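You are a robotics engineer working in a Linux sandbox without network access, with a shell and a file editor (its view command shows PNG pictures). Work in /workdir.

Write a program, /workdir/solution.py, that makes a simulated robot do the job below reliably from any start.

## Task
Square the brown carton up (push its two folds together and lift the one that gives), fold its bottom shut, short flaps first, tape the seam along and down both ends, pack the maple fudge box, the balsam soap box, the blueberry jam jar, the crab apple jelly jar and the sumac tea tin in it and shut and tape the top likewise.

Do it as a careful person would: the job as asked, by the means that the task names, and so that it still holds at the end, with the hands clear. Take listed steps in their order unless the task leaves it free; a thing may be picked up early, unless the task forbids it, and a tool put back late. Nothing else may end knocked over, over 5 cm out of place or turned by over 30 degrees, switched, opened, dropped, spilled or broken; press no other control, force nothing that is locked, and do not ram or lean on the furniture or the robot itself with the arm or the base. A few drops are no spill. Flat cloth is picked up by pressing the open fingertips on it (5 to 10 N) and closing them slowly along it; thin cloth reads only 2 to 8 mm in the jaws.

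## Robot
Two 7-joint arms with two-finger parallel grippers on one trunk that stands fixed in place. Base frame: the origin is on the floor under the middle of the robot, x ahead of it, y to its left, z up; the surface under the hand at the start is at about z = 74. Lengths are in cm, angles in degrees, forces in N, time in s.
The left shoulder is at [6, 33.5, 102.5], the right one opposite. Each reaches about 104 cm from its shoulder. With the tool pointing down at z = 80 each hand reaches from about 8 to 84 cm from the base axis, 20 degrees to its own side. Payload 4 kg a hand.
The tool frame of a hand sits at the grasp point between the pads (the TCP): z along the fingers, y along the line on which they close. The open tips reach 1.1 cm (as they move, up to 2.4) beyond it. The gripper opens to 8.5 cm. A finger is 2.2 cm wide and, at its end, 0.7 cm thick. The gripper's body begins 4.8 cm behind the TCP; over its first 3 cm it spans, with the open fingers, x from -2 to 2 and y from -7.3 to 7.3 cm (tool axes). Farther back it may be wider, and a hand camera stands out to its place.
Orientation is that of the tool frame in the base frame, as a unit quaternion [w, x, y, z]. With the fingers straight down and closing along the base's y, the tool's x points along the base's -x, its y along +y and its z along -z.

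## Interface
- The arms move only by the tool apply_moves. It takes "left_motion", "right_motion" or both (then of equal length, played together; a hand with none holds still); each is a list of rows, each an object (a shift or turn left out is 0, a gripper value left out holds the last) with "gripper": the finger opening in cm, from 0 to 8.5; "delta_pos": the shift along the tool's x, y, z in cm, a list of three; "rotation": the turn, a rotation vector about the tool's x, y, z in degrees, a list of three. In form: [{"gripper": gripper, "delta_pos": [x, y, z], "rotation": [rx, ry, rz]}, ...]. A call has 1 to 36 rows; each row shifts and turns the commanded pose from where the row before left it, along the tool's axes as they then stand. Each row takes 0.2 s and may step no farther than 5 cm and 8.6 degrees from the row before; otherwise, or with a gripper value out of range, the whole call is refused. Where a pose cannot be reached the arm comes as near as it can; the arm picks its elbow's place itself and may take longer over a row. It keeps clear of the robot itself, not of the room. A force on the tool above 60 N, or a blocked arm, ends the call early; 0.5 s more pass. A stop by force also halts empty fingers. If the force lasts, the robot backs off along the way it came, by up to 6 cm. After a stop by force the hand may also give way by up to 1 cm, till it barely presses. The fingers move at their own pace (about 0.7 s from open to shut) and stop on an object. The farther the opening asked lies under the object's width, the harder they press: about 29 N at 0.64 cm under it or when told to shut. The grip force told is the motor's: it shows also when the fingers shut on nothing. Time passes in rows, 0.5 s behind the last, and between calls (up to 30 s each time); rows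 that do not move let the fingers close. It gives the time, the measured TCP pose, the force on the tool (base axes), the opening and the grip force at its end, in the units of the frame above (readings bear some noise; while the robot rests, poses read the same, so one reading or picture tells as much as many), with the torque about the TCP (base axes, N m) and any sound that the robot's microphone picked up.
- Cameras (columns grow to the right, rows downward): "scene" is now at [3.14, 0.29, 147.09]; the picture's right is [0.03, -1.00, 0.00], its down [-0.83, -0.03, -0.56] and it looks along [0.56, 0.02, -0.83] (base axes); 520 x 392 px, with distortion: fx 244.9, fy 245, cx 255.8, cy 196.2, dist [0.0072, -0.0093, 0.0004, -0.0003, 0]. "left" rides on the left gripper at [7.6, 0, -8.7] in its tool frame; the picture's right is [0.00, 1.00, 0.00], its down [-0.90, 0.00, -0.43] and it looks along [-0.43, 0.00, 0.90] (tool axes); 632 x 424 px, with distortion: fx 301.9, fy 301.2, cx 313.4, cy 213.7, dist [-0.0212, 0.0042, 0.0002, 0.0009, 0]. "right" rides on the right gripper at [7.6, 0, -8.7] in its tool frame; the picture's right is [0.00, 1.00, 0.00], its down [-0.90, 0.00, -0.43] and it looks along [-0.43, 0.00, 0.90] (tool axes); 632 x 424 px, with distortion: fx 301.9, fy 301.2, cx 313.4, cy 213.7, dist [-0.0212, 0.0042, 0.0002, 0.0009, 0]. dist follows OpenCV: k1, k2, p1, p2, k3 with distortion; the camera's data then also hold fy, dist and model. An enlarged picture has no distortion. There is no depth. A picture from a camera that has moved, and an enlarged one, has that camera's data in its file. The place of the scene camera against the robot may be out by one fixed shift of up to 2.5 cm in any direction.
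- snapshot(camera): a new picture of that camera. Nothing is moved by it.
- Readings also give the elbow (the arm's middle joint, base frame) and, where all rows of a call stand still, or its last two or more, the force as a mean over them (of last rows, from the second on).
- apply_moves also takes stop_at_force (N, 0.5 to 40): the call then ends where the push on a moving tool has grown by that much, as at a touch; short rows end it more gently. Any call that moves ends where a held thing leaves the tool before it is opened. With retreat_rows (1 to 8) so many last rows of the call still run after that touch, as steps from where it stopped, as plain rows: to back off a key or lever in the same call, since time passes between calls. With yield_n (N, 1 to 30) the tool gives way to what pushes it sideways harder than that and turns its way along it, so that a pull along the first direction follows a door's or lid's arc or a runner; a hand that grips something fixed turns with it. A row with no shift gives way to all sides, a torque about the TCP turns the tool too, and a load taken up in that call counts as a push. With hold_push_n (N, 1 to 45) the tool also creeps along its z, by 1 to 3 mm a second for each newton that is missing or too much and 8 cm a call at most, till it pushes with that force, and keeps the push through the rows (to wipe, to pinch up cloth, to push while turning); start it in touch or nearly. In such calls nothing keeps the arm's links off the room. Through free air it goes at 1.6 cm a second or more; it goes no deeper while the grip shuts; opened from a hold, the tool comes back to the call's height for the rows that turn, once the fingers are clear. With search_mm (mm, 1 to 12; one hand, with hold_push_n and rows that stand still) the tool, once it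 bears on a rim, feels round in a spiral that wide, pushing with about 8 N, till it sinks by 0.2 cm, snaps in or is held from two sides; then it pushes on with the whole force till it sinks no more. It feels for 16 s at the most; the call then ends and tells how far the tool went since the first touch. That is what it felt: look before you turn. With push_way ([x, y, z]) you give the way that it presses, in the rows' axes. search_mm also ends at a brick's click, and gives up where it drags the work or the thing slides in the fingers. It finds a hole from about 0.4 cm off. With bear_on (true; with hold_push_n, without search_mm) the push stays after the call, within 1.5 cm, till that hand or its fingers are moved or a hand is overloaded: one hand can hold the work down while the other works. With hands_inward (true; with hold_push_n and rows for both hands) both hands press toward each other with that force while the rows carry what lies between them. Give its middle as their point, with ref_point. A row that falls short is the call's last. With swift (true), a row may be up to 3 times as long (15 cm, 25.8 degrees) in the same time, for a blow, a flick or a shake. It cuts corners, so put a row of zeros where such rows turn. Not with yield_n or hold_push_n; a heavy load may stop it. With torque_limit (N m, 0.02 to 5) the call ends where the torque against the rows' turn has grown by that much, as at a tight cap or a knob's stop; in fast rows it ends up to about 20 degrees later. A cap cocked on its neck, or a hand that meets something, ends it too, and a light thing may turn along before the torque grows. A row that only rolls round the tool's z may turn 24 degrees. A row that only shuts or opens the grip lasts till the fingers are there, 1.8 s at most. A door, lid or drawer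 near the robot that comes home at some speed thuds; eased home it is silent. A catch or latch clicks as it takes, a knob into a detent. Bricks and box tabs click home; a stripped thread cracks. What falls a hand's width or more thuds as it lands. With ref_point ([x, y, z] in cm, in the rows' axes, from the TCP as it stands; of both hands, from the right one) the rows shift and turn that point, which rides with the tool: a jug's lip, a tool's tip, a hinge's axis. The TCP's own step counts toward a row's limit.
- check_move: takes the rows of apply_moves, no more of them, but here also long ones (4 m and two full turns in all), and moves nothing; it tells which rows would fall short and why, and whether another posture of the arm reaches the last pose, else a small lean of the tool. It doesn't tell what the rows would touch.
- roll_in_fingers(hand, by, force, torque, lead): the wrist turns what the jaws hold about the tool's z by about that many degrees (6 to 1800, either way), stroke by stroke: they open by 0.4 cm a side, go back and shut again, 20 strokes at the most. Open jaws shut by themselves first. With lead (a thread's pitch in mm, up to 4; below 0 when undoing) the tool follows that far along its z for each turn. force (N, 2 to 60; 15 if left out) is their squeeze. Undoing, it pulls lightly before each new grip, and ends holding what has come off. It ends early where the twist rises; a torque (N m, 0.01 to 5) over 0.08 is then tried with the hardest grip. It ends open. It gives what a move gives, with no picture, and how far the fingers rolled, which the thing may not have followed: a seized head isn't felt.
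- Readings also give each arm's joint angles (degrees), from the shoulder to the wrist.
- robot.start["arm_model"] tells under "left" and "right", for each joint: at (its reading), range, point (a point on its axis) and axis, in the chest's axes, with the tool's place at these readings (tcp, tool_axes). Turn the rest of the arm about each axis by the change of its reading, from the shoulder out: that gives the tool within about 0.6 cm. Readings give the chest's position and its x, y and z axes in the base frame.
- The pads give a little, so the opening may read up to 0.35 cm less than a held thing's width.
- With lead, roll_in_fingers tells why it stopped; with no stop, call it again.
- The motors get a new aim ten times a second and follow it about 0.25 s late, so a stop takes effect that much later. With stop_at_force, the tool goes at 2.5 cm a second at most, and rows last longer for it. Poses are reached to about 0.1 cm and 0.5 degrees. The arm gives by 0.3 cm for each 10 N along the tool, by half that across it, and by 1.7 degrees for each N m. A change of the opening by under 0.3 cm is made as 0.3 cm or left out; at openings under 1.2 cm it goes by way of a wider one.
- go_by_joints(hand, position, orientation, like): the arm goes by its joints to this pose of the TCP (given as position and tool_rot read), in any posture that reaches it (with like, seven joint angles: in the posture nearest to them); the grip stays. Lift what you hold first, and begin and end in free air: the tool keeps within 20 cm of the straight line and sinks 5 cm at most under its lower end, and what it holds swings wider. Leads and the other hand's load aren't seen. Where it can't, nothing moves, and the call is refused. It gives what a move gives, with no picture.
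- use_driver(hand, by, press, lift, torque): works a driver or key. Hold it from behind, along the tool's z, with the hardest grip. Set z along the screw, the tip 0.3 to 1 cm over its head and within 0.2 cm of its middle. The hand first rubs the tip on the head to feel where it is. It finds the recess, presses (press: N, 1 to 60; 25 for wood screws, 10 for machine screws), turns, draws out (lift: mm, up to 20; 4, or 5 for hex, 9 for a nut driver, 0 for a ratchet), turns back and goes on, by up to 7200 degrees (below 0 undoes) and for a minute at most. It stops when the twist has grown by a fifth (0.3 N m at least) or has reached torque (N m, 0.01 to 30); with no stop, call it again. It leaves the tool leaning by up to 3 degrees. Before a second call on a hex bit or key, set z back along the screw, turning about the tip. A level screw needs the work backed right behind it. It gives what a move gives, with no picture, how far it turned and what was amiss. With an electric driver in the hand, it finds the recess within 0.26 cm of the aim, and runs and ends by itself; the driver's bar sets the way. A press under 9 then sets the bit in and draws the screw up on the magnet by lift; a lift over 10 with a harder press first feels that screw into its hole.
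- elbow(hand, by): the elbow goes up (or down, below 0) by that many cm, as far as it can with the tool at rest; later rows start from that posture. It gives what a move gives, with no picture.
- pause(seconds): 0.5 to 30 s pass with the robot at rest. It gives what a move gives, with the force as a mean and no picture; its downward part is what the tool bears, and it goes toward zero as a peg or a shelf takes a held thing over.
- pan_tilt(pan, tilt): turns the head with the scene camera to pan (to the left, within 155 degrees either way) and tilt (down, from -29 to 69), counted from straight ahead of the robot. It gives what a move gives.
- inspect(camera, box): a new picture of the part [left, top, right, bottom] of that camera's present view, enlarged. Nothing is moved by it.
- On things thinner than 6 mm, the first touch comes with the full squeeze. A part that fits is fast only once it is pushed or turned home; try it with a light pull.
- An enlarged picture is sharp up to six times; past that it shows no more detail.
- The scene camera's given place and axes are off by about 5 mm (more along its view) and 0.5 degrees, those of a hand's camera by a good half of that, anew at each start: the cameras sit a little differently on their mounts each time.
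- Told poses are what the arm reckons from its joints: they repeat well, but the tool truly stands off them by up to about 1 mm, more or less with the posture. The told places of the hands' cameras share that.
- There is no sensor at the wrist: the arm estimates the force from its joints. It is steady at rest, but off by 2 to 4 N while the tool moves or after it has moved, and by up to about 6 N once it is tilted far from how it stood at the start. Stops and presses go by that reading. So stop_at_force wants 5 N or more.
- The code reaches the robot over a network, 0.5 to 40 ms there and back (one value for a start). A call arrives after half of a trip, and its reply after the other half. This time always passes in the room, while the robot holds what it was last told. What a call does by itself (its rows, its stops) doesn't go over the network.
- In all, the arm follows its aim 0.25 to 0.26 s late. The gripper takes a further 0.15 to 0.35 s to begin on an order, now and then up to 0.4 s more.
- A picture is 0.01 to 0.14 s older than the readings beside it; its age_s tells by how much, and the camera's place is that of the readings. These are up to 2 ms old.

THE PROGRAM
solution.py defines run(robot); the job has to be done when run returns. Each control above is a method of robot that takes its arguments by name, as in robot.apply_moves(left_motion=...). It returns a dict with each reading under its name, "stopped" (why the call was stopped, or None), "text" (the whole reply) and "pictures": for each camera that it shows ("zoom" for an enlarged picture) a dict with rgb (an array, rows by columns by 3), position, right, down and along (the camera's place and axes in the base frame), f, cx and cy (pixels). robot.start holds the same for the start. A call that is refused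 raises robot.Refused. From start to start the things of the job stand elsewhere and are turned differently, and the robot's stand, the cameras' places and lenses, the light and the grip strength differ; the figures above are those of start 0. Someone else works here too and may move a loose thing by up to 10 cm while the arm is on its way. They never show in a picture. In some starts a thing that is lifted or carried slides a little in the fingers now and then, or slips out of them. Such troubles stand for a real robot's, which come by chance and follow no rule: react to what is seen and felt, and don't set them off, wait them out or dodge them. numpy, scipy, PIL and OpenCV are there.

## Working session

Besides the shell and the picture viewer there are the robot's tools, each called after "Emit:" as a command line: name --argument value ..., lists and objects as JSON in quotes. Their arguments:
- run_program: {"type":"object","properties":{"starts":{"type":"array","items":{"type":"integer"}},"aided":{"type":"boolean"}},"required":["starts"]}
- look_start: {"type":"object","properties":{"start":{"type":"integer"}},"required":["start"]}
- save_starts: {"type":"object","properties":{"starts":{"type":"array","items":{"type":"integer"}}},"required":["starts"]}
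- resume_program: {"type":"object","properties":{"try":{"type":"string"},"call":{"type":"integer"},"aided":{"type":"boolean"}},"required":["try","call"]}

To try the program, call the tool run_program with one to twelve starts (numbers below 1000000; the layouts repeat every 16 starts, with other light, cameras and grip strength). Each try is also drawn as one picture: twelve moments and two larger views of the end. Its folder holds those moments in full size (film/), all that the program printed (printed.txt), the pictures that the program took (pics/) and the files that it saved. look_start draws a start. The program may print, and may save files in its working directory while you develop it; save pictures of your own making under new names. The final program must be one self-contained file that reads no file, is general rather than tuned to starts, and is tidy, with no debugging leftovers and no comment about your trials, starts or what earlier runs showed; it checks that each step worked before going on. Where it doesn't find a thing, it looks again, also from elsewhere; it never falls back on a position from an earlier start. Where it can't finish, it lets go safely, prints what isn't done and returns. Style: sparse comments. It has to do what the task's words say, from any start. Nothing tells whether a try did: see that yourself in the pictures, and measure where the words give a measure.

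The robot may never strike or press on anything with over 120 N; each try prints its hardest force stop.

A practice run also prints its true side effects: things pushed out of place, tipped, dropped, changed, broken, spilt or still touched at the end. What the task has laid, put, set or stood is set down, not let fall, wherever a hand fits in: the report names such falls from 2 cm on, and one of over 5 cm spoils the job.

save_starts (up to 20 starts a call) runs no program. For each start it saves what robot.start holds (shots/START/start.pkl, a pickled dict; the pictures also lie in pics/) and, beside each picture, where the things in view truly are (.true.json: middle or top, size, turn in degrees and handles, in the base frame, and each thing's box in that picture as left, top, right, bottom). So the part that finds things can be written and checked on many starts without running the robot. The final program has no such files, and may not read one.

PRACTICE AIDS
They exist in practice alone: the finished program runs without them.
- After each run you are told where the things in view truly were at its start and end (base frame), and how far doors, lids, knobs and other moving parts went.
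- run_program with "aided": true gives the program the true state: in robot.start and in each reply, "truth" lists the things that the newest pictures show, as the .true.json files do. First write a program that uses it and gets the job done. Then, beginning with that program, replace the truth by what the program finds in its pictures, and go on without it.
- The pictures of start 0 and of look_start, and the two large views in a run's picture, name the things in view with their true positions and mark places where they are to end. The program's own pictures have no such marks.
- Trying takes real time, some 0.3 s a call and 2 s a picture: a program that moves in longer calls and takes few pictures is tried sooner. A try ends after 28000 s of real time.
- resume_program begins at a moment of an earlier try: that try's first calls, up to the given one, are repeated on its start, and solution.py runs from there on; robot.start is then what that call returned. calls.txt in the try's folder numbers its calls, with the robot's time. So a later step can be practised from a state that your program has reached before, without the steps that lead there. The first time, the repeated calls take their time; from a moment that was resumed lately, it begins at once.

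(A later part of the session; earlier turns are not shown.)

```bash
cd /workdir && sed -n 1,340p src/d_job.py
```

```text
def outside(p, spot, half_s, half_l):
    """The level distance of points from a rectangle, below zero inside it."""
    out = np.abs(spot.local(p)[..., :2]) - [half_s, half_l]
    return norm(np.maximum(out, 0)) + np.minimum(out.max(axis=-1), 0)


def from_good(p, name, spot):
    length, width, _ = GOODS[name]
    if length == width:
        return norm(spot.local(p)[..., :2]) - width / 2
    return outside(p, spot, length / 2, width / 2)


def flap_axes(out, angle):
    """Along a flap of the wall that faces out, and its outer normal, when folded in by the angle."""
    return UP * cosd(angle) - out * sind(angle), out * cosd(angle) + UP * sind(angle)


class Job:
    def __init__(self, robot):
        self.hands = Hands(robot)
        self.eyes = Eyes(robot, self.hands)
        self.packed = []

    def expect(self, holds, trouble):
        if not holds:
            raise Trouble(trouble)

    def block(self, spot, half_s, half_l, top):
        self.hands.blocks['carton'] = at_height(spot.c, TABLE), rot(UP, spot.yaw), A([half_s, half_l, top - TABLE])

    def best(self, options):
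        """Of options that map hands to paths, the one that the arms follow with the least strain."""
        costs = [sum(self.hands.cost(h, option[h]) for h in HANDS if h in option) + option.get('cost', 0)
                 for option in options]
        self.expect(np.isfinite(min(costs, default=np.inf)), 'the work is out of reach')
        return options[int(np.argmin(costs))]

    # The table

    def find_leaflet(self):
        self.leaflet = self.eyes.leaflet()
        if self.leaflet:
            axes = rot(UP, self.leaflet.yaw) @ rot(Y, 36)
            self.hands.blocks['leaflet'] = self.leaflet.at(-0.7) + axes[:, 2] * 16.4, axes, A([0.5, 21, 16.4])

    def find_goods(self):
        self.hands.park('left')
        self.goods = self.eyes.goods(self.goods)

    def find_carton(self, shut=False):
        top = self.box.c[2] + (CARD / 2 if shut else FLAP)
        self.box = self.eyes.seek(lambda: self.eyes.carton(self.box, top), 'the carton')
        self.block(self.box, HALF_LONG, HALF_WIDE, top)
        return self.box

    def survey(self):
        eyes = self.eyes
        self.hands.park(*HANDS)
        eyes.face(-5)
        self.find_leaflet()
        self.flat = eyes.seek(eyes.measure_cameras, 'the flat carton')
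        self.block(self.flat, TALL / 2 + FLAP, (LONG + WIDE) / 2, TABLE + 1.3)
        self.find_leaflet()
        self.gun = eyes.seek(eyes.gun_from_above, 'the tape gun')
        self.goods = eyes.goods(GOODS)
        self.borders = eyes.borders([self.flat, *self.goods.values()])
        self.edge = self.borders[0].at(l=-12)[0]
        # The tape gun's whole way is in reach only along this line of places.
        nearest = np.clip(self.edge + 15.5, 39.5, 51)
        for x in np.linspace(max(47, nearest), nearest, 16):
            self.work = Spot([x, -12 + 0.35 * (48 - x), TABLE], 15.5 + 1.1 * (48 - x))
            if self.behind(Spot(at_height(self.work.c, ON_BOTTOM), self.work.yaw), 0) > 2.5:
                break

    def shift_needed(self):
        """How far the flat carton has to go to the left for the right hand to fit in beside the tape gun."""
        corners = np.vstack([prism(circle(5.35, GUN_HUB), 0, 0), prism(oblong(6.4, 1.1), 0, 0), [GUN_ROLLER]])
        s, l, _ = self.flat.local(self.gun.c + corners @ rot(UP, self.gun.yaw).T).T
        return max(l[np.abs(s) < 7.5] + 26.5, default=0)

    def tube_spot(self):
        """Where the squared tube will lie: it is drawn into easy reach while it opens."""
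        p = self.flat.at(l=8.5 - np.clip(self.flat.at(l=8.5)[1] + 20, 0, 15))
        p[0] = np.clip(p[0], 42, max(48, self.edge + 16))
        tube = Spot(p, self.flat.yaw - np.clip(self.flat.yaw, -14, 14))
        room = self.hands.from_blocks(A([tube.at(TALL / 2 + FLAP, l) for l in (-13, 13)]), 'leaflet').min()
        return Spot(tube.at(-np.clip(2.5 - room, 0, 6)), tube.yaw)

    def room_left(self, p):
        """How far points lie from all that the carton and the low fingers will sweep."""
        tube, work, ahead = self.tube_spot(), self.work, Spot(self.work.c, 0)
        flat = Spot(self.flat.at(l=max(0, self.shift_needed())), self.flat.yaw)
        gaps = [outside(p, Spot(flat.at(l=22), flat.yaw), 6.5, 3.5),
                norm((p - tube.at(-12, 13))[..., :2]) - 9, norm((p - work.c)[..., :2]) - 17,
                outside(p, ahead, 18, HALF_LONG + 1.5), outside(p, Spot(ahead.at(2.5, 19.5), 0), 3, 4.5),
                outside(p, work, HALF_LONG, HALF_WIDE) - 7]
        gaps += [outside(p, tube.toward(end, t), 15, HALF_LONG + 1.5)
                 for end in (ahead, Spot(flat.at(l=7), flat.yaw)) for t in np.linspace(0, 1, 5)]
        return np.min(gaps, axis=0)

    def in_the_way(self, name):
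        length, width, _ = GOODS[name]
        spot = self.goods[name]
        rim = [spot.at(s * length / 2, l * width / 2) for s in (-1, 1) for l in (-1, 1)]
        return self.room_left(A(rim)).min() if length > width else self.room_left(spot.c) - width / 2

    def free_place(self, name):
        length = GOODS[name][0]
        p = A([[x, y, TABLE] for x in np.arange(self.edge + 7, 72) for y in range(-5, 50)])
        gaps = [self.room_left(p) - 1.5 - 0.6 * length, outside(p, self.flat, 13.5, 20.5) - 2 - 0.6 * length,
                21 - np.abs(norm(p[:, :2] - [6, 33.5]) - 44)]
        gaps += [side.local(p)[:, 0] - 2.5 - 0.6 * length for side in self.borders]
        gaps += [from_good(p, other, spot) - 4.5 - length / 2 for other, spot in self.goods.items() if other != name]
        if self.leaflet:
            gaps.append(outside(p, Spot(self.leaflet.at(10), self.leaflet.yaw), 10, 21) - 9)
        room = np.min(gaps, axis=0)
        self.expect(room.max() > -1.5, 'no free place for the ' + name)
        return p[np.argmin(norm(p - self.goods[name].c) + 30 * np.maximum(0, 0.5 - room))]

    def make_room(self):
        for _ in range(10):
            name = min(self.goods, key=self.in_the_way)
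            if self.in_the_way(name) < 0:
                self.set_aside(name)
                continue
            self.find_goods()
            if min(map(self.in_the_way, self.goods)) > -0.7:
                return
        raise Trouble('the goods stay in the way')

    # The goods

    def grasp_height(self, name):
        return 3.4 if GOODS[name][2] > 5 else 2.65

    def grasps(self, name, lean):
        """Poses to take a good in, each with a cost for want of room round the fingers."""
        length, width, _ = GOODS[name]
        spot, half = self.goods[name], width / 2 + 1
        for turn in (0, 180) if length > width else range(0, 360, 30):
            p, R = at_height(spot.c, TABLE + self.grasp_height(name)), leaning(frame(spot.yaw + turn)[0], lean)
            low = p + A([[x, side * y, z] for side in (-1, 1) for x, y, z in (
                (-1.1, half + 1, 1.5), (1.1, half + 1, 1.5), (-1.9, half + 3, -2.2), (1.9, half + 3, -2.2))]) @ R.T
            room = [np.maximum(from_good(low, other, at), low[:, 2] - TABLE - GOODS[other][2]).min()
                    for other, at in self.goods.items() if other != name]
            balls = A([p + UP * h + HAND_BALLS[:, :3] @ R.T for h in (0, 8)])
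            room.append((self.hands.from_blocks(balls) - HAND_BALLS[:, 3]).min())
            yield (p, R), 3 * max(0, 1.5 - min(room)) ** 2

    def pick(self, name, lean, onward):
        """Takes a good. onward gives the ways on from a grasp; the one chosen is returned, or None after a miss."""
        hands, width = self.hands, GOODS[name][1]
        for _ in range(4):
            spot = self.goods[name]
            grasps = sorted(self.grasps(name, lean), key=lambda grasp: grasp[1] + 0.1 * grasp[0][1][0, 0])
            options = [{'left': [shifted(pose, UP * 17), pose] + way, 'cost': cost, 'way': k}
                       for pose, cost in grasps[:6] for k, way in enumerate(onward(pose))]
            plan = self.best(options)
            hands.travel('left', plan['left'], gap=8.5)
            found = self.eyes.good(name, self.goods)
            if not found:
                return None
            self.goods[name] = found
            if found.near(spot, 3, 15):
                break
        else:
            return None
        pose = at_height(found.c, plan['left'][1][0][2]), rot(UP, found.yaw - spot.yaw) @ plan['left'][1][1]
        hands.go(left=shifted(pose, UP * 8), grip={'left': width + 2})
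        if hands.move(left=pose, step=1.5, stop_at_force=12):
            hands.grip(left=width - 0.5)
            if hands.squeeze('left') > 5 and abs(hands.gap('left') - width) < 0.5:
                return onward(pose)[plan['way']]
        hands.grip(left=width + 2)
        hands.go(left=shifted(hands.aim['left'], UP * 10))
        return None

    def place(self, name, way):
        """Carries a good along the way and sets it down at its end. False if it was lost or got stuck."""
        hands, width = self.hands, GOODS[name][1]
        carried = hands.move(left=way[:-3], laden=True)
        if carried:
            hands.move(left=way[-3:-1] + [shifted(way[-1], -UP * 0.3)], step=1, stop_at_force=7, laden=True)
        held = hands.squeeze('left') > 5
        down = carried and held and hands.pose('left')[0][2] < way[-1][0][2] + 1.6
        if down or not held:
            hands.grip(left=width + 1)
        back = [pose for pose in way[-2::-1][:3] if pose[0][2] > hands.aim['left'][0][2] + 1]
        if back and carried:
            hands.go(left=back, step=2)
        return down

    def set_aside(self, name):
        def onward(pose):
            end = at_height(self.free_place(name), pose[0][2]), pose[1]
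            return [[shifted(pose, UP * 8.5), shifted(end, UP * 8.5), shifted(end, UP * 3), shifted(end, UP * 2),
                     shifted(end, UP * 1), end]]

        way = self.pick(name, 12, onward)
        if way and self.place(name, way):
            self.hands.go(left=shifted(way[-1], UP * 11))
            self.goods[name] = Spot(at_height(way[-1][0], TABLE), self.goods[name].yaw)
        else:
            self.find_goods()

    def pack(self):
        """The boxes go to the ends, where the short flaps dip in, and the tall things across the middle."""
        # Place along and across the seam, the camera's side, and the lean that keeps the hand between the flaps.
        slots = ((-7.25, 0, 0, 12), (7.75, 0, 180, 12), (1.0, 0, 180, 12), (-1.0, -5.4, 90, 22), (-1.0, 5.4, -90, 22))
        for name, (s, l, side, lean) in zip(GOODS, slots):
            for _ in range(4):
                box = self.find_carton()
                inward = frame(box.yaw + side)[0]
                floor = TABLE + CARD + (0.4 if abs(s) > 3 else 0)
                end = at_height(box.at(s, l), floor + self.grasp_height(name)), leaning(inward, lean)
                rim = ON_BOTTOM + FLAP - floor
                down = [(end[0] + inward * shy + UP * height, leaning(inward, lean * part)) for shy, height, part in (
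                    (2, rim + 2.5, 0.2), (1.5, rim - 3, 0.5), (0, 8, 1), (0, 0, 1))]

                def onward(pose):
                    high = at_height(pose[0], down[0][0][2]) - X * max(0, pose[0][0] - 60) * 0.5
                    return [[shifted(pose, UP * 8), (high, pose[1])] + down]

                way = self.pick(name, lean, onward)
                if way and self.place(name, way):
                    self.packed.append(self.goods.pop(name) and name)
                    self.hands.park('left')
                    break
                self.find_goods()
            else:
                raise Trouble('the %s is not packed' % name)

    # Squaring the carton up

    def shift_flat(self, by):
        hands, flat = self.hands, self.flat
        down = touching(flat.at(z=1.1), UP, leaning(-flat.l, 10), 8.5)
        slid = shifted(down, flat.l * by - UP * 0.7)
        hands.travel('right', [shifted(down, UP * 12), down, slid], gap=8.5)
        hands.go(right=shifted(down, UP * 0.3), step=2)
        hands.bear('right', 10)
        hands.go(right=shifted(hands.aim['right'], flat.l * by), step=0.5, hold_push_n=10)
        hands.lift_off('right', 4)
        hands.park('right')
        self.flat = self.eyes.seek(self.eyes.flat_from_above, 'the flat carton')

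    def square(self):
        hands, gap = self.hands, 5.0

        def edge(p, out, lean):
            R = leaning(out, lean)
            return p - R[:, 2] * tip_reach(gap) + R[:, 0] * 1.1, R

        def fingers(angle, push, rise=0.0):
            """The fingertips' inner edges lie in the two folds, pushed together by a little more than fits."""
            flat, tube = self.flat, self.tube_spot()
            bottom = Spot(flat.at(l=8.5), flat.yaw).toward(tube, 1 - cosd(angle))
            lean = np.interp(angle, [50, 90], [9, 20])
            l = bottom.l
            left = bottom.at(0, 12 - push + np.interp(angle, [50, 90], [0, 0.4]), 0.42 + 2.2 * (sind(lean) - sind(9)))
            right = bottom.at(0, -12 - WIDE * cosd(angle) + push, 0.38 + WIDE * sind(angle) + rise)
            return {'left': edge(left, l, lean), 'right': edge(right, -l, np.interp(angle, [0, 60], [15, 20]))}

        def through(*stages):
            return {h: [stage[h] for stage in stages] for h in HANDS}

        def above(by):
            return {h: (p + (UP - X * np.clip(p[0] / 20 - 3, 0, 0.6) * (by > 5)) * by, R)
                    for h, (p, R) in fingers(2, -1).items()}

        for _ in range(4):
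            if self.shift_needed() > 0.5:
                self.shift_flat(self.shift_needed())
            plan = through(above(17), above(0), fingers(45, 0), fingers(90, 0))
            for hand in HANDS:
                hands.travel(hand, plan[hand], gap=8.5)
            found = self.eyes.flat(self.flat)
            if found and found.near(self.flat, 1.5, 4):
                self.flat = found
                break
            hands.park(*HANDS)
            self.flat = self.eyes.seek(self.eyes.flat_from_above, 'the flat carton')
            self.make_room()
        else:
            raise Trouble('the flat carton does not stay in its place')
        hands.go(**above(2.5), grip={h: gap for h in HANDS})
        hands.go(**above(0), step=0.8)
        free = {h: hands.force(h) for h in HANDS}

        def pushing():
            return sum(SIDE[h] * (hands.force(h) - free[h]) @ self.flat.l for h in HANDS) / 2

        hands.go(**through(fingers(2, 0.3), fingers(2, 0.3, 1.5), fingers(2, 0.9, 1.5)), step=0.35)
        preload = [8, 15, 30, 60, 90], [0.9, 0.75, 0.4, 0.2, 0.15]
        hands.go(**through(*(fingers(a, np.interp(a, *preload)) for a in range(10, 36, 5))), step=0.7)
        self.expect(1 < pushing() < 17, 'the carton does not open')
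        hands.go(**through(*(fingers(a, np.interp(a, *preload)) for a in range(40, 91, 5))), step=1.2)
        tube = self.tube_spot()
        self.tube = Spot(tube.at(z=HALF_WIDE), tube.yaw)

    def lock(self):
        """Folds the left short flap of the bottom in, which keeps the tube square, while the right hand holds it."""
        hands, tube = self.hands, self.tube
        top = tube.c[2] + HALF_WIDE
        self.block(tube, TALL / 2 + FLAP, HALF_LONG, top)

        def on_top(l, side, height, gap):
            return touching(tube.at(0, l, HALF_WIDE + height), UP, leaning(side * tube.l, 20), gap)

        def press(hand, l, gap, newtons):
            hands.go(**{hand: [on_top(l, SIDE[hand], 2.5, gap), on_top(l, SIDE[hand], 0.3, gap)]}, step=2,
                     grip={hand: gap})
            height = hands.bear(hand, newtons) - on_top(l, SIDE[hand], 0, gap)[0][2]
            self.expect(abs(height) < 1, 'the carton is not squared')

        hands.go(right=shifted(hands.aim['right'], -UP * 0.5), step=0.3)
        corner = hands.aim['right'][0][2]
        hands.move(right=hands.aim['right'], rest=5, hold_push_n=14, bear_on=True)
        hands.settle('right')
        self.expect(hands.pose('right')[0][2] > corner - 1.5, 'the carton slipped from the right hand')
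        p, R = hands.aim['left']
        hands.go(left=[(p + tube.l * 2, R), (p + tube.l * 4 + UP * 19, R)], step=2.5)
        press('left', 10, 5, 10)
        p, R = hands.pose('right')
        hands.go(right=(p - R[:, 2] * 3, R), step=1)
        hands.settle('right')
        press('right', -1, 7, 17)
        hands.lift_off('left')
        hands.go(left=on_top(19, 1, 5, 5), grip={'left': 0})

        def finger(angle, heading):
            along = -tube.s * cosd(angle) - tube.l * sind(angle)
            n = tube.l * cosd(angle) - tube.s * sind(angle)
            w, pitch = np.interp(angle, [0, 120], heading), np.interp(angle, [0, 30, 90], [48, 45, 28])
            level = tube.s * sind(w) - tube.l * cosd(w)
            R = tool(level * cosd(pitch) - UP * sind(pitch), np.cross(level, UP))
            return touching(tube.at(-4.7, LONG / 2, -3.6) + along * 6.3 + n * CARD, n, R, 0)
```

```bash
cd /workdir && sed -n 340,680p src/d_job.py
```

```text
            return touching(tube.at(-4.7, LONG / 2, -3.6) + along * 6.3 + n * CARD, n, R, 0)

        options = []
        for heading, last, cost in (((25, 60), 125, 0), ((10, 45), 112, 0.5), ((0, 35), 105, 1)):
            fold = [finger(a, heading) for a in np.linspace(-12, last, 14)]
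            near = shifted(fold[0], tube.l * 3 + UP * 4)
            options.append({'left': [shifted(near, tube.l * 2 + tube.s * 4 + UP * 13), near] + fold, 'cost': cost})
        path = self.best(options)['left']
        hands.travel('left', path)
        hands.go(left=path[1:], step=2, rest=3)
        hands.go(left=path[-2::-1], step=3)
        hands.lift_off('right', 4)

    # Turning the carton over between both hands

    def clamp(self, half, rise, middle, yaw, roll, tilt, apart):
        """Both hands on the walls that face left and right. They rock on their fingertips' edges as they tilt."""
        body, poses = rot(UP, yaw) @ rot(Y, roll), {}
        for hand in HANDS:
            n = Y * SIDE[hand]
            R = tool(-n * cosd(tilt) - UP * sind(tilt), n * sind(tilt) - UP * cosd(tilt))
            face = n * (half + apart) + UP * rise + np.sign(tilt) * 1.1 * (UP + R[:, 0])
            poses[hand] = middle + body @ (face - R[:, 2] * tip_reach(6)), body @ R
        return poses

    def tumble_plan(self, start, size, rise, roll, yaw, end_yaw):
        """size: half the width between the hands, half the depth, and the reach below and above the middle."""
        half, depth, below, above = size
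        corners = A([[s, 0, z] for s in (-depth, depth) for z in (-below, above)])

        def stage(p, yaw, roll, tilt, lift, apart=-0.55):
            height = TABLE + lift - (corners @ rot(Y, roll).T)[:, 2].min()
            return self.clamp(half, rise, at_height(p, height), yaw, roll, tilt, apart)

        def tilt(angle):
            return np.interp(abs(angle), [0, 60, 120, 180], [30, 0, 0, -30])

        work = self.work.c
        come = [stage(start.c, start.yaw, 0, 55, lift, apart) for lift, apart in ((10, 4), (0, 2.5), (0, -0.55))]
        carry = [stage(start.c, start.yaw, 0, 55, 1.5)]
        carry += [stage(start.c + (work - start.c) * t, start.yaw + (yaw - start.yaw) * t, 0, 55 - 25 * t, 1.5)
                  for t in np.linspace(0, 1, 6)[1:]]
        carry += [stage(work, yaw, a, tilt(a), 1.5) for a in np.linspace(0, roll, abs(roll) // 10 + 1)[1:]]
        carry += [stage(work, yaw + (end_yaw - yaw) * t, roll, tilt(roll), 1.5) for t in (0.33, 0.67, 1)]
        leave = [stage(work, end_yaw, roll, tilt(roll), lift, apart)
                 for lift, apart in ((-0.05, -0.55), (0, 2), (4, 6))]
        return {'yaw': end_yaw, **{h: [pose[h] for pose in come + carry + leave] for h in HANDS}}

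    def tumble(self, options):
        hands, plan = self.hands, self.best(options)

        def part(a, b):
            return {h: plan[h][a:b] for h in HANDS}

        for hand in HANDS:
            hands.travel(hand, plan[hand], gap=6)
        hands.go(**part(1, 2), step=2.5)
        free = {h: hands.force(h) for h in HANDS}
        hands.go(**part(2, 3), step=0.6, rest=1)
        across = unit(plan['left'][2][0] - plan['right'][2][0])
        self.expect(all(SIDE[h] * (hands.force(h) - free[h]) @ across > 4 for h in HANDS), 'the hands missed the carton')
        hands.go(**part(3, -3), step=2, turn=5, laden=True)
        hands.go(**part(-3, -2), step=0.5, rest=1, laden=True)
        hands.go(**part(-2, -1), step=0.6, grip={h: 6 for h in HANDS})
        hands.go(**part(-1, None))
        return plan['yaw']

    def stand_up(self):
        size = HALF_LONG, TALL / 2 + FLAP, HALF_WIDE, HALF_WIDE
        yaw = self.tumble([self.tumble_plan(self.tube, size, 1.5, 90, yaw, yaw) for yaw in (0, -10)])
        self.box = Spot(at_height(self.work.c, ON_FLAPS), yaw + 90)
        self.block(self.box, HALF_LONG, HALF_WIDE, ON_FLAPS + FLAP)

    def turn_over(self):
        self.find_carton(shut=True)
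        size = HALF_WIDE, HALF_LONG, TALL / 2 + FLAP + 0.1, TALL / 2 + CARD / 2
        options = [{**self.tumble_plan(self.box, size, -2, roll, min(5, self.work.yaw), yaw), 'cost': cost}
                   for roll in (180, -180) for yaw, cost in ((self.work.yaw, 0), (5, 2))]
        self.box = Spot(at_height(self.work.c, ON_BOTTOM), self.tumble(options))
        self.block(self.box, HALF_LONG, HALF_WIDE, ON_BOTTOM + FLAP)
        self.hands.park(*HANDS)
        if not self.find_carton().near(self.work, 1.2, 2.5):
            self.take_by_flap(lambda box: [])
            self.let_flap_go()
            self.hands.park('right')

    # Folding the flaps

    def take_by_flap(self, after):
        """The right hand pinches a long flap and draws the carton to its working place."""
        hands, box = self.hands, self.box
        goal = Spot(at_height(self.work.c, box.c[2]), self.work.yaw)
        if box.near(goal, 1.2, 2.5):
            goal = box
        options = []
        for side in (1, -1):
            spots = [box.toward(goal, t) for t in np.linspace(0, 1, 9)]
            drag = [(spot.at(0, -8.67, 4.9), leaning(side * spot.s, 0)) for spot in spots]
            options.append({'right': [shifted(drag[0], UP * 7.5)] + drag + [shifted(drag[-1], UP * 7)] + after(goal)})
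        path = self.best(options)['right']
        hands.travel('right', path, gap=6)
        self.expect(hands.move(right=path[1], step=1.5, stop_at_force=8), 'the right hand came down on the flap')
        hands.grip(right=0)
        self.expect(0.15 < hands.gap('right') < 0.8, 'the right hand missed the flap')
        hands.go(right=path[2:10], step=2, turn=5, laden=True)
        self.box = goal
        self.block(goal, HALF_LONG, HALF_WIDE, goal.c[2] + FLAP)

    def let_flap_go(self):
        self.hands.grip(right=2.5)
        self.hands.go(right=shifted(self.hands.aim['right'], UP * 7), step=2.5)

    def shut(self):
        """Short flaps first. Ends with the left hand holding both long flaps down at the near end."""
        hands = self.hands

        def on_edge(box, angle, lift=0.0):
            """Pressing on the flap's edge folds it without pushing the light carton away."""
            along, n = flap_axes(-box.l, angle)
            R, reach = leaning(-box.l, 25), FLAP - np.interp(angle, [15, 45], [0.35, 0.1])
            if angle <= 55:
                return box.at(3, -8.67, lift) + along * reach - R[:, 2] * tip_reach(6), R
            return touching(box.at(3, -8.67, lift) + along * 6.8 + n * CARD / 2, n, R, 6)

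        def right_flap(box):
            return [on_edge(box, 0, 2.5)] + [on_edge(box, a) for a in (0, 25, 50, 70, 90)]

        hands.park(*HANDS)
        self.find_carton()
        self.take_by_flap(right_flap)
        box = self.find_carton()

        def short_flap(end):
            R, poses = leaning(-box.s, 10 + 10 * end), []
            for angle in np.linspace(-15, 135 if self.packed and end < 0 else 138, 11):
                along, n = flap_axes(end * box.s, angle)
                poses.append(touching(box.at(end * LONG / 2, 2.2, -0.4) + along * 6.8 + n * CARD, n, R, 0))
            high = box.c[2] + FLAP + 4
            return [(at_height(poses[0][0], high), R)] + poses + [(at_height(poses[-1][0], high), R)]

        def on_tips(lift):
            return touching(box.at(0, 4.5, lift - 0.3), UP, leaning(box.l, 0), 8.5)

        def astride(angle, lift=0.0):
            along, n = flap_axes(box.l, angle)
            p = box.at(-8.5, 8.67 - 3.5, lift) + along * np.interp(angle, [30, 90], [6.8, 5.17]) + n * CARD / 2
            return touching(p, UP, leaning(-box.s, 30), 7)

        far, near = short_flap(1), short_flap(-1)
        passing = (box.at(0, 4.5, FLAP + 4), leaning(-box.s, 10))
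        left_flap = [astride(-12, 4.5)] + [astride(a) for a in range(-12, 91, 6)]
        hands.travel('left', far + near + [on_tips(12), on_tips(0), on_tips(12)] + left_flap
                     + self.aside(box, astride(90)), gap=0)
        hands.go(left=far[1:-1], step=2, rest=2)
        hands.go(left=[far[-1], passing, near[0]])
        hands.go(left=near[1:-1], step=2, rest=2)
        hands.go(left=[near[-1], on_tips(12)])
        hands.go(left=on_tips(5), grip={'left': 8.5}, rest=3)
        hands.go(left=on_tips(0), step=1.2)

        self.let_flap_go()
        hands.go(right=on_edge(box, 0, 2.5), grip={'right': 6})
        hands.go(right=[on_edge(box, a) for a in range(0, 51, 5)], step=0.7)
        hands.go(left=[on_tips(12), left_flap[0]], grip={'left': 7})
        hands.go(right=[on_edge(box, a) for a in range(60, 91, 10)], step=1)
        level = hands.bear('right', 18) - on_edge(box, 90)[0][2]
        self.expect(abs(level) < 0.8, 'the right long flap is not down')
        hands.go(left=left_flap[1:], step=1.2)
        level = hands.bear('left', 20) - astride(90)[0][2]
        self.expect(abs(level) < 0.8, 'the left long flap is not down')
        hands.lift_off('right')
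        hands.go(right=shifted(hands.aim['right'], UP * 5 - box.l * 8))
        self.block(box, HALF_LONG, HALF_WIDE, box.c[2] + 0.3)

    def aside(self, box, pose):
        """From astride the seam to the left long flap, out of the tape gun's way."""
        press = touching(box.at(0, 6.8, CARD / 2), UP, leaning(box.l, 40), 5)
        return [shifted(pose, UP * 4), shifted(pose, UP * 5 + box.l * 12 - box.s * 2),
                shifted(press, UP * 4 + box.l * 5), shifted(press, UP * 0.4)]

    # Taping

    def gun_pose(self, origin, axes):
        return origin + axes @ GUN_GRASP, axes @ leaning(X, 0)

    def roller_at(self, p, n, way, pitch, cant=0):
        """The roller touches p on a face with the normal n and rolls along way; pitch 0 is nose straight in."""
        axes = np.column_stack([-n, -way, np.cross(n, way)]) @ rot(X, cant) @ rot(UP, -pitch)
        return self.gun_pose(p + n * 1.2 - axes @ GUN_ROLLER, axes)

    def on_far(self, box, depth, below, pitch, cant):
        return self.roller_at(box.at(HALF_LONG - depth, 0, CARD / 2 - below), box.s, UP, pitch, cant)

    def behind(self, box, cant):
        """The room between the right wrist and the leaflet while the tape is set on the far wall."""
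        p, R = self.on_far(box, -1.2, TAIL, -88, cant)
        return self.hands.from_blocks(p - R[:, 2] * 31, 'leaflet') - 5

    def cant(self, box):
        """Steering the roller a little lifts the wrist away from the leaflet."""
        return next((cant for cant in range(0, 10, 2) if self.behind(box, cant) > 1.5), 10)

    def raising(self, gun, turn, end):
        """The grip cannot bear the gun lying flat, so it is tipped up with its nose on the table."""
        ring = A([[cosd(a), sind(a), 0] for a in range(0, 360, 15)])
        hull = np.vstack([GUN_ROLLER + 1.2 * ring - 2.5 * UP, GUN_HUB + 5.35 * ring - 2.5 * UP,
                          [[5, -2.4, -2.8], [5, 3.2, -2.8], [21.5, -3.6, -2.8], [22.5, -2, -2.8]]])
        start, poses = gun.at(GUN_GRASP[0]), []
        for t in np.linspace(0, 1, 9):
            axes = rot(UP, gun.yaw + turn * t) @ rot([1, 0.5, 0], 62 * t)
            origin = start + (end - start) * t - axes @ GUN_GRASP
            poses.append(self.gun_pose(at_height(origin, TABLE - (hull @ axes.T)[:, 2].min()), axes))
        return poses

    def gun_ways(self, gun, box):
        """Ways to take the gun up to the far end of the seam, to lay the tape and to come back."""
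        top = box.at(z=CARD / 2)
        far, near, s = top + box.s * HALF_LONG, top - box.s * HALF_LONG, box.s
        ready = self.on_far(box, -1.4, -2, -88, self.cant(box))
        seam = [self.on_far(box, 1, TAIL, -88, self.cant(box)), self.roller_at(far, UP, -s, -35),
                self.roller_at(near, UP, -s, -52), self.roller_at(near - s * 1.6 - UP * TAIL, -s, -UP, 42),
                self.roller_at(near - s * 4 + UP * 5, -s, -UP, 50)]
        for turn in (-30, -50, -70):
            for back in (0, 10):
                grasp = gun.at(GUN_GRASP[0])
                end = A([min(grasp[0], 48) - back * 0.5, np.clip(grasp[1], -60, -50), 0])
                tip = self.raising(gun, turn - gun.yaw + 5, end)
                hang = shifted(tip[-1], UP * 5)
                beside = self.roller_at(top - box.l * 17 - s * 2 + UP * 2, UP, -s, 0)
                beside = beside[0], rot(UP, -25) @ beside[1]
                there, home = [hang, beside, ready], [beside, hang]
                yield {'right': [shifted(tip[0], UP * 20)] + tip + there + seam + home + tip[::-1],
                       'tip': tip, 'there': there, 'home': home}

    def take_gun(self):
        hands = self.hands
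        for _ in range(4):
            before = self.gun
            hands.travel('right', self.best(list(self.gun_ways(before, self.box)))['right'], gap=6.5)
            self.gun = self.eyes.gun(before)
            if self.gun and self.gun.near(before, 3, 10):
                break
            hands.park('right')
            self.gun = self.eyes.seek(self.eyes.gun_from_above, 'the tape gun')
        else:
            raise Trouble('the tape gun does not stay in its place')
        plan = min(self.gun_ways(self.gun, self.box),
                   key=lambda way: hands.arm['right'].follow(way['right'], hands.joints('right')[None])[0])
        hands.go(right=shifted(plan['tip'][0], UP * 6))
        hands.go(right=plan['tip'][0], step=1.5, rest=1)
        hands.grip(right=0)
        self.expect(1.7 < hands.gap('right') < 2.6, 'the right hand missed the tape gun')
        hands.go(right=plan['tip'][1:], step=2, laden=True)
        hands.go(right=plan['there'], step=3, laden=True)
        self.eyes.gun_in_hand()
        return plan

    def feel_wall(self, pose_at, sign):
        """Brings the roller to a wall in small steps; tells how far in from its expected place the wall was felt."""
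        hands, across = self.hands, self.box.l
        free = hands.torque('right') @ across
        for depth in np.arange(-1.0, 1.9, 0.3):
            hands.go(right=pose_at(depth), laden=True)
            grown = sign * (hands.torque('right') @ across - free)
            if grown > 0.35:
                return depth - min(grown - 0.35, 0.3)
        raise Trouble('the roller does not find the wall')

    def tape(self):
        hands, box = self.hands, self.box
        plan = self.take_gun()
        s, top = box.s, box.at(z=CARD / 2)
        far, near = top + s * HALF_LONG, top - s * HALF_LONG

        def roll(poses, step=0.8, **how):
            hands.go(right=poses, step=step, turn=4, laden=True, **how)

        def on_far(depth):
            return self.on_far(box, depth, TAIL, -88, self.cant(box))

        def on_top(along, pitch, depth=0.55):
            return self.roller_at(top + s * along - UP * depth, UP, -s, pitch)

        def on_near(depth, below=1.5, pitch=42):
            return self.roller_at(near + s * depth - UP * below, -s, -UP, pitch)

        roll(on_far(-1.3), step=2)
        wall = self.feel_wall(on_far, -1)
        hands.heard = ''
        roll([on_far(wall + 1), self.on_far(box, wall + 1, 0, -72, 0)], step=0.5)
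        self.expect('rip' in hands.heard, 'the tape does not take')
        corner = far - s * (wall - 0.1)
        roll([self.roller_at(corner - n * np.interp(a, [0, 90], [1.1, 0.55]), n, way, -72 + a * 0.41)
              for a in range(15, 91, 15) for way, n in [flap_axes(s, a)]])
        roll(on_top(3, -35))
        aside = self.aside(box, hands.pose('left'))
        hands.lift_off('left', 4)
        hands.go(left=aside[1:], grip={'left': 5})
        hands.bear('left', 22)
        end = -HALF_LONG - wall + 0.1
        roll([on_top(-5, -45), on_top(end, -52), on_top(end - 1, -52, 0.4),
              on_near(-wall - 1.6, -0.6), on_near(-wall - 1.5)])
        wall = self.feel_wall(lambda depth: on_near(depth - wall), 1) - wall
        hands.heard = ''
        roll([on_near(wall + 0.4), on_near(wall + 0.4, TAIL)], step=0.5)
        self.expect('rip' in hands.heard, 'the tape does not take at the near end')
        hands.heard = ''
        roll([on_near(wall - 2, TAIL, 50), on_near(wall - 3, -5, 50)], step=1.5)
        hands.go(right=plan['home'][0], step=3, laden=True)
        self.expect('snap' in hands.heard, 'the tape is not cut')
        hands.lift_off('left', 4)
        hands.go(left=shifted(hands.aim['left'], box.l * 8 + UP * 4))
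        hands.go(right=plan['home'][1:], step=3, laden=True)
        hands.go(right=plan['tip'][::-1], step=2, laden=True)
        hands.grip(right=5)
        hands.go(right=shifted(plan['tip'][0], UP * 14), step=2.5)
        hands.park(*HANDS)

    def steps(self):
        return [('finding the things', self.survey), ('making room', self.make_room),
                ('squaring the carton up', self.square), ('folding the first short flap', self.lock),
                ('standing the carton up', self.stand_up), ('shutting the bottom', self.shut),
                ('taping the bottom', self.tape), ('turning the carton over', self.turn_over),
                ('packing', self.pack), ('shutting the top', self.shut),
                ('taping the top', self.tape)]


def run(robot):
    job = Job(robot)
    steps = job.steps()
    for i, (name, step) in enumerate(steps):
        try:
            step()
        except (Trouble, robot.Refused) as trouble:
            print('Stopped while %s: %s.' % (name, trouble))
            print('Not done: %s.' % ', '.join(name for name, _ in steps[i:]))
            return
    print('The carton is packed and taped.')
```

```bash
cd /workdir && cat src/c_eyes.py
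```

```text
def prism(outline, low, high):
    return A([[x, y, z] for x, y in outline for z in (low, high)])


def oblong(half_s, half_l, s=0.0):
    return [(s + a * half_s, b * half_l) for a in (-1, 1) for b in (-1, 1)]


def circle(radius, centre=(0, 0)):
    return [(centre[0] + radius * cosd(a), centre[1] + radius * sind(a)) for a in range(0, 360, 12)]


def over(value, level, width):
    return np.clip((value - level) / width + 0.5, 0, 1)


# A shape is its tint, the corners of its convex parts of that tint, and further outlines that show as edges.
def good_shape(name):
    length, width, height = GOODS[name]
    tint = ('cream', 'green', 'other', 'purple', 'red')[list(GOODS).index(name)]
    if 'jar' in name:
        return tint, [prism(circle(2.1), height - 1.3, height)], []
    base = circle(width / 2) if length == width else oblong(length / 2, width / 2)
    body, top = prism(base, 0, height), prism(base, height, height)
    return (tint, [top], [body]) if tint == 'cream' else (tint, [body], [top])


def carton_shape(low, high, shear):
    return 'card', [prism([(s + l * sind(shear), l) for s, l in oblong(HALF_LONG - 0.08, HALF_WIDE)], low, high)], []


FLAT_SHAPE = 'card', [A([[s, l, z] for s in (-13.5, 13.5) for l, z in (
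    (20.2, 0), (20.2, 0.75), (3.5, 1.4), (-3.5, 0), (-20.2, 0.65), (-20.2, 1.4))])], []
GUN_SHAPE = 'red', [prism(oblong(6.35, 1.05), -1.2, 1.2), prism(circle(3.55, GUN_HUB), 2.4, 2.4)], []
LEAFLET_SHAPE = 'other', [A([[s, l, z] for l in (-21, 21) for s, z in ((0, 0), (19.3, 26.5))])], []


class View:
    """A picture with its camera; colours are taken relative to the grey of the table."""

    def __init__(self, picture, shift=0.0, turn=0.0):
        self.position = rot(UP, turn) @ picture['position'] + shift
        self.axes = rot(UP, turn) @ np.column_stack([picture['right'], picture['down'], picture['along']])
        self.focal = A([picture['f'], picture.get('fy', picture['f'])])
        self.centre = A([picture['cx'], picture['cy']])
        self.dist = picture.get('dist', np.zeros(5))
        logs = np.log(cv2.GaussianBlur(picture['rgb'].astype(np.float32), (0, 0), 0.8) + 8)
        self.size = A(logs.shape[1::-1])
        table = self.project(A([[[x, y, TABLE] for x in range(35, 67)] for y in range(-75, 37)]))
        pixels = self.sample(logs, table)[self.shows(table)]
        grey = pixels[(np.ptp(pixels, axis=1) < 0.32) & (np.abs(pixels.mean(axis=1) - 4.85) < 0.7)]
        self.tone = logs - (np.median(grey, axis=0) if len(grey) > 50 else np.float32(5))
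        r, g, b = self.tone.transpose(2, 0, 1)
        bright, warm, green = (r + g + b) / 3, r - b, g - (r + b) / 2
        lit = over(logs.max(axis=2), 3.9, 0.3)
        self.tints = {'card': lit * over(warm, 0.3, 0.3) * over(green, -0.15, 0.1),
                      'red': lit * over(-green, 0.25, 0.3) * over(warm, 0.4, 0.3),
                      'purple': lit * over(-green, 0.25, 0.3) * over(-warm, -0.25, 0.2),
                      'green': lit * over(green, 0.17, 0.2) * over(-warm, -0.35, 0.2),
                      'cream': over(bright + warm, 0.22, 0.2) * over(-np.hypot(warm, 2 * green), -0.4, 0.1),
                      'other': np.maximum(over(np.hypot(warm, 2 * green), 0.14, 0.14), over(bright, 0.17, 0.15)),
                      'table': (np.hypot(warm, 2 * green) < 0.12) * over(-np.abs(bright), -0.3, 0.1)}

    def project(self, p):
        d = (p - self.position) @ self.axes
        x, y = np.moveaxis(d[..., :2] / np.maximum(d[..., 2:], 1), -1, 0)
        k1, k2, p1, p2, _ = self.dist
        rr = np.minimum(x * x + y * y, 3)
        k = 1 + rr * (k1 + rr * k2)
        bent = x * k + 2 * p1 * x * y + p2 * (rr + 2 * x * x), y * k + 2 * p2 * x * y + p1 * (rr + 2 * y * y)
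        return (np.stack(bent, axis=-1) * self.focal + self.centre).astype(np.float32)

    def shows(self, pixels):
        return np.all((pixels > 2) & (pixels < self.size - 3), axis=-1)

    def sample(self, image, pixels):
        return cv2.remap(image, pixels.astype(np.float32), None, cv2.INTER_LINEAR, borderMode=cv2.BORDER_REPLICATE)

    def outline(self, corners, spot, count):
        """Points on the outline of a convex part as seen from here, and its outward normals in the picture."""
        pixels = self.project(spot.c + corners @ rot(UP, spot.yaw).T)
        ring = cv2.convexHull(pixels, returnPoints=False)[:, 0]
        sides = pixels[np.roll(ring, -1)] - pixels[ring]
        ends = np.r_[0, np.cumsum(norm(sides))]
        marks = (np.arange(count) + 0.5) / count * ends[-1]
        side = np.searchsorted(ends, marks) - 1
        part = (marks - ends[side]) / norm(sides)[side]
        points = corners[ring[side]] + (corners[np.roll(ring, -1)[side]] - corners[ring[side]]) * part[:, None]
        return points, unit(sides[side])[:, ::-1] * [1, -1]

    def match(self, shape, spot, shifts, turn, blur):
        """How well the shape's outline parts its tint from the rest, for the spot turned and shifted; up to 1."""
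        tint, parts, edges = shape
        spot = Spot(spot.c, spot.yaw + turn)
        apart = max(1.6, blur * self.focal[0] / norm(spot.c - self.position))
        score = 0
        for i, corners in enumerate(parts + edges):
            points, normals = self.outline(corners, spot, 120 if tint == 'card' else 48)
            pixels = self.project(spot.c + points @ rot(UP, spot.yaw).T + shifts[:, None])
            inner, outer = pixels - normals * apart, pixels + normals * apart
            step = norm(self.sample(self.tone, inner) - self.sample(self.tone, outer))
            step = step / (step + 0.25)
            if i < len(parts):
                inner, outer = self.sample(self.tints[tint], inner), self.sample(self.tints[tint], outer)
                step = 0.7 * (inner - outer) + 0.5 * step * np.maximum(inner, 0.3)
            score = score + (step * self.shows(pixels)).mean(axis=-1) * (1 if i < len(parts) else 0.5)
        return score / (len(parts) + 0.5 * len(edges))


def fit(views, shape, seeds, reach, swing, allowed=None, depth=0.0):
    """The spot within reach and swing of a seed where the shape matches best, and its score.

    With depth, the shape may also move that far along the line of sight.
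    """
    size = max(np.ptp(np.vstack(shape[1]), axis=0)[:2]) / 2
    first = min(max(1.0, size / 8), max(reach, 0.5) / 2)

    def search(spot, step, n, turns, deep):
        ray = unit(spot.c - views[0].position)
        grid = np.arange(-n, n + 1) * step
        shifts = A([[x, y, 0] for x in grid for y in grid])[:, None] + np.outer(np.unique([-deep, 0, deep]), ray)
        shifts = shifts.reshape(-1, 3)
        scores = A([sum(view.match(shape, spot, shifts, turn, 0.75 * step) for view in views) for turn in turns])
        if allowed:
            scores = scores - 9 * ~allowed(spot.c + shifts)
        i, k = np.unravel_index(np.argmax(scores), scores.shape)
        return scores[i, k], Spot(spot.c + shifts[k], spot.yaw + turns[i])

    turn = min(swing, np.degrees(1.2 * first / size))
    turns = np.arange(-np.ceil(swing / turn), np.ceil(swing / turn) + 1) * turn if swing else [0]
    coarse = sorted((search(seed, first, int(np.ceil(reach / first)), turns, 0) for seed in seeds), key=lambda f: -f[0])
    fine = []
    for _, spot in coarse[:5]:
        for scale in 0.65 ** np.arange(1, 10):
            turns = np.unique(np.arange(-2, 3) * turn * scale)
            score, spot = search(spot, first * scale, 2, turns, depth * scale)
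        fine.append((spot, score))
    return max(fine, key=lambda f: f[1])


def tiles(xs, ys, z=TABLE, yaw=0):
    return [Spot([x, y, z], yaw) for x in xs for y in ys]


def border(views, inward, nearest, farthest, span):
    """The table's border that faces against the yaw inward, as a spot on it whose s points onto the table."""
    depths = np.arange(nearest - 3, farthest + 3, 0.5)
    found = []
    for turn in range(-6, 7):
        line = Spot([0, 0, TABLE], inward + turn)
        grid = line.c + depths[:, None, None] * line.s + np.arange(*span)[:, None] * line.l
        table = np.max([view.sample(view.tints['table'].astype(np.float32), pixels) * view.shows(pixels)
                        for view in views for pixels in [view.project(grid)]], axis=0).mean(axis=1)
        rise = np.convolve(table, [1, 2, 2, 2, 0, -2, -2, -2, -1], 'valid')
        found.append((rise.max(), Spot(line.at(depths[rise.argmax() + 4]), line.yaw)))
    return max(found, key=lambda f: f[0])[1]


class Eyes:
    """Finds things by their shapes. What it cannot find, it gives as None."""

    def __init__(self, robot, hands):
        self.robot, self.hands = robot, hands
        self.shift = {camera: np.zeros(3) for camera in HANDS + ('scene',)}
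        self.turn, self.pan = 0.0, None

    def face(self, pan):
        if pan != self.pan:
            self.pan = pan
            self.robot.pan_tilt(pan=pan, tilt=57)
            self.wide()

    def seek(self, look, what):
        """Looks again with the head turned where the first look fails."""
        for pan in (-5, 12, -22):
            self.face(pan)
            found = look()
            if found:
                break
        self.face(-5)
        if not found:
            raise Trouble(what + ' is not to be seen')
        return found

    def from_hand(self, hand):
        return View(self.robot.snapshot(camera=hand)['pictures'][hand], self.hands.pose(hand)[1] @ self.shift[hand])

    def wide(self):
        self.picture = self.robot.snapshot(camera='scene')['pictures']['scene']
        return View(self.picture, self.shift['scene'], self.turn)

    def close_up(self, spot, half_s, half_l, top):
        view = View(self.picture, self.shift['scene'], self.turn)
        corners = at_height(spot.c, 0) + prism(oblong(half_s, half_l), TABLE, top) @ rot(UP, spot.yaw).T
        pixels = view.project(corners)
        low = np.clip(pixels.min(axis=0), 0, view.size - 60)
        high = np.clip(pixels.max(axis=0), low + 60, view.size)
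        reply = self.robot.inspect(camera='scene', box=[int(v) for v in (*low, *high)])
        return View(reply['pictures']['zoom'], self.shift['scene'], self.turn)

    @staticmethod
    def sure(found, least=0.35):
        return found[0] if found[1] > least else None

    def flat_from_above(self, depth=0.0):
        spot, _ = fit([self.wide()], FLAT_SHAPE, tiles(range(30, 71, 12), range(-40, 9, 12)), 6, 35)
        return self.sure(fit([self.close_up(spot, 18, 25, TABLE)], FLAT_SHAPE, [spot], 1.5, 2, depth=depth))

    def measure_hand_camera(self, hand, flat):
        """Rolling the hand by half a turn reverses what its camera is off by. Gives the carton's true place."""
        hands = self.hands
        side = flat.l * SIDE[hand]
        options = []
        for lean in (5, 20, 35):
            z = -UP * cosd(lean) - side * sind(lean)
            for way in (1, -1):
                for end in (1, -1):
                    R = tool(z, end * flat.s)
                    poses = [(flat.c + S @ [3, 0, -29], S) for a in range(0, 181, 20) for S in [R @ rot(UP, way * a)]]
                    room = min((hands.from_blocks(p + HAND_BALLS[:, :3] @ R.T) - HAND_BALLS[:, 3]).min() for p, R in poses)
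                    options.append((hands.cost(hand, poses) + lean / 20 + max(0, 3 - room), poses))
        poses = min(options, key=lambda option: option[0])[1]
        hands.travel(hand, poses, gap=8.5)
        self.shift[hand] = np.zeros(3)
        rows, seen = [], []
        for i in range(2):
            if i:
                hands.go(**{hand: poses[1:]}, turn=8.5)
            seen.append(self.sure(fit([self.from_hand(hand)], FLAT_SHAPE, [flat], 4, 4, depth=0.8), 0.3))
            rows.append(np.column_stack([X, Y, -hands.pose(hand)[1]]))
        hands.park(hand)
        if None in seen:
            return None
        x, y, *shift = np.linalg.lstsq(np.vstack(rows), np.hstack([s.c - UP * TABLE for s in seen]), rcond=None)[0]
        self.shift[hand] = A(shift)
        return Spot([x, y, TABLE], (seen[0].yaw + seen[1].yaw) / 2)

    def measure_cameras(self):
        """All the cameras sit a little off their told places. The flat carton shows by how much."""
        self.shift['scene'], self.turn = np.zeros(3), 0.0
        before = self.flat_from_above(2.2)
        if not before:
            return None
        left, right = (self.measure_hand_camera(h, Spot(at_height(before.c, TABLE), before.yaw)) for h in HANDS)
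        after = self.flat_from_above(2.2)
        if not (left and right and after and after.near(before, 0.5, 1) and left.near(right, 0.7, 2)):
            return None
        flat, seen = left.toward(right, 0.5), before.toward(after, 0.5)
        self.turn = flat.yaw - seen.yaw
        self.shift['scene'] = flat.c - rot(UP, self.turn) @ seen.c
        return flat

    def leaflet(self):
        return self.sure(fit([self.wide()], LEAFLET_SHAPE, tiles(range(58, 95, 12), range(-40, 21, 12)), 6, 25), 0.3)

    def borders(self, things):
        views = [self.wide(), self.from_hand('left')]
        x, y = A([spot.c[:2] for spot in things]).T
        return border(views, 0, 10, x.min(), (-40, 35)), border(views, -90, -75, -y.max(), (20, 70))

    def goods(self, names):
        """What the head does not see, the left hand looks for from above."""
        found = dict.fromkeys(names)
        for place in (None, (40, 25), (55, 5), (35, 0)):
            missing = sorted((name for name in names if not found[name]), key=lambda name: 'tin' in name)
            if missing and place:
                self.hands.travel('left', [(A([*place, 106.0]), leaning(-X, 0))], gap=8.5)
            if missing:
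                view = self.from_hand('left') if place else self.close_up(Spot([46, 15, TABLE], 0), 32, 32, TABLE + 6)
            for name in missing:
                found[name] = self.find_good(view, name, tiles(range(20, 78, 10), range(-12, 50, 10)), 5, found)
        if not all(found.values()):
            raise Trouble('the %s is not to be seen' % next(name for name in names if not found[name]))
        return found

    def find_good(self, view, name, seeds, reach, others):
        def allowed(p):
            gaps = [norm((p - spot.c)[:, :2]) - 4.5 for other, spot in others.items() if spot and other != name]
            return np.min(gaps + [self.hands.from_blocks(p)], axis=0) > 0

        return self.sure(fit([view], good_shape(name), seeds, reach, 90 * ('box' in name), allowed), 0.48)

    def good(self, name, goods):
        prior = goods[name]
        seeds = [Spot(prior.at(s, l), prior.yaw) for s in (-8, 0, 8) for l in (-8, 0, 8)]
        found = self.find_good(self.from_hand('left'), name, seeds, 4, goods)
        return found and Spot(found.c, prior.yaw + wrap(found.yaw - prior.yaw, 180))

    def flat(self, prior):
        views = [self.from_hand(hand) for hand in HANDS]
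        return self.sure(fit(views, FLAT_SHAPE, [prior], 3, 5), 0.6)

    def gun_from_above(self):
        seeds = tiles(range(24, 65, 10), range(-80, -34, 10), GUN_LEVEL)
        return self.sure(fit([self.wide(), self.from_hand('right')], GUN_SHAPE, seeds, 5, 50), 0.6)

    def gun(self, prior):
        return self.sure(fit([self.from_hand('right')], GUN_SHAPE, [prior], 4, 12), 0.55)

    def carton(self, prior, top):
        shapes = [carton_shape(TABLE - prior.c[2], top - prior.c[2], shear) for shear in range(-6, 7, 2)]
        spot, _ = fit([self.close_up(prior, HALF_LONG + 13, HALF_WIDE + 13, top)], shapes[3], [prior], 12, 35)
        view = self.close_up(spot, HALF_LONG + 4, HALF_WIDE + 4, top)
        return self.sure(max((fit([view], shape, [spot], 1.5, 3) for shape in shapes), key=lambda f: f[1]), 0.4)

    def gun_in_hand(self):
        """Where the tape's hub is against where it should be, in the gun's axes."""
        view, (p, R) = self.from_hand('right'), self.hands.pose('right')
        axes = R @ leaning(X, 0).T
        view.position, view.axes = (view.position - p) @ axes + GUN_GRASP - GUN_HUB, axes.T @ view.axes
        found = self.sure(fit([view], ('red', [prism(circle(3.55), 0, 0)], []), [Spot(2.4 * UP, 0)], 2.5, 0, depth=1), 0.15)
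        return found and found.c - 2.4 * UP
```

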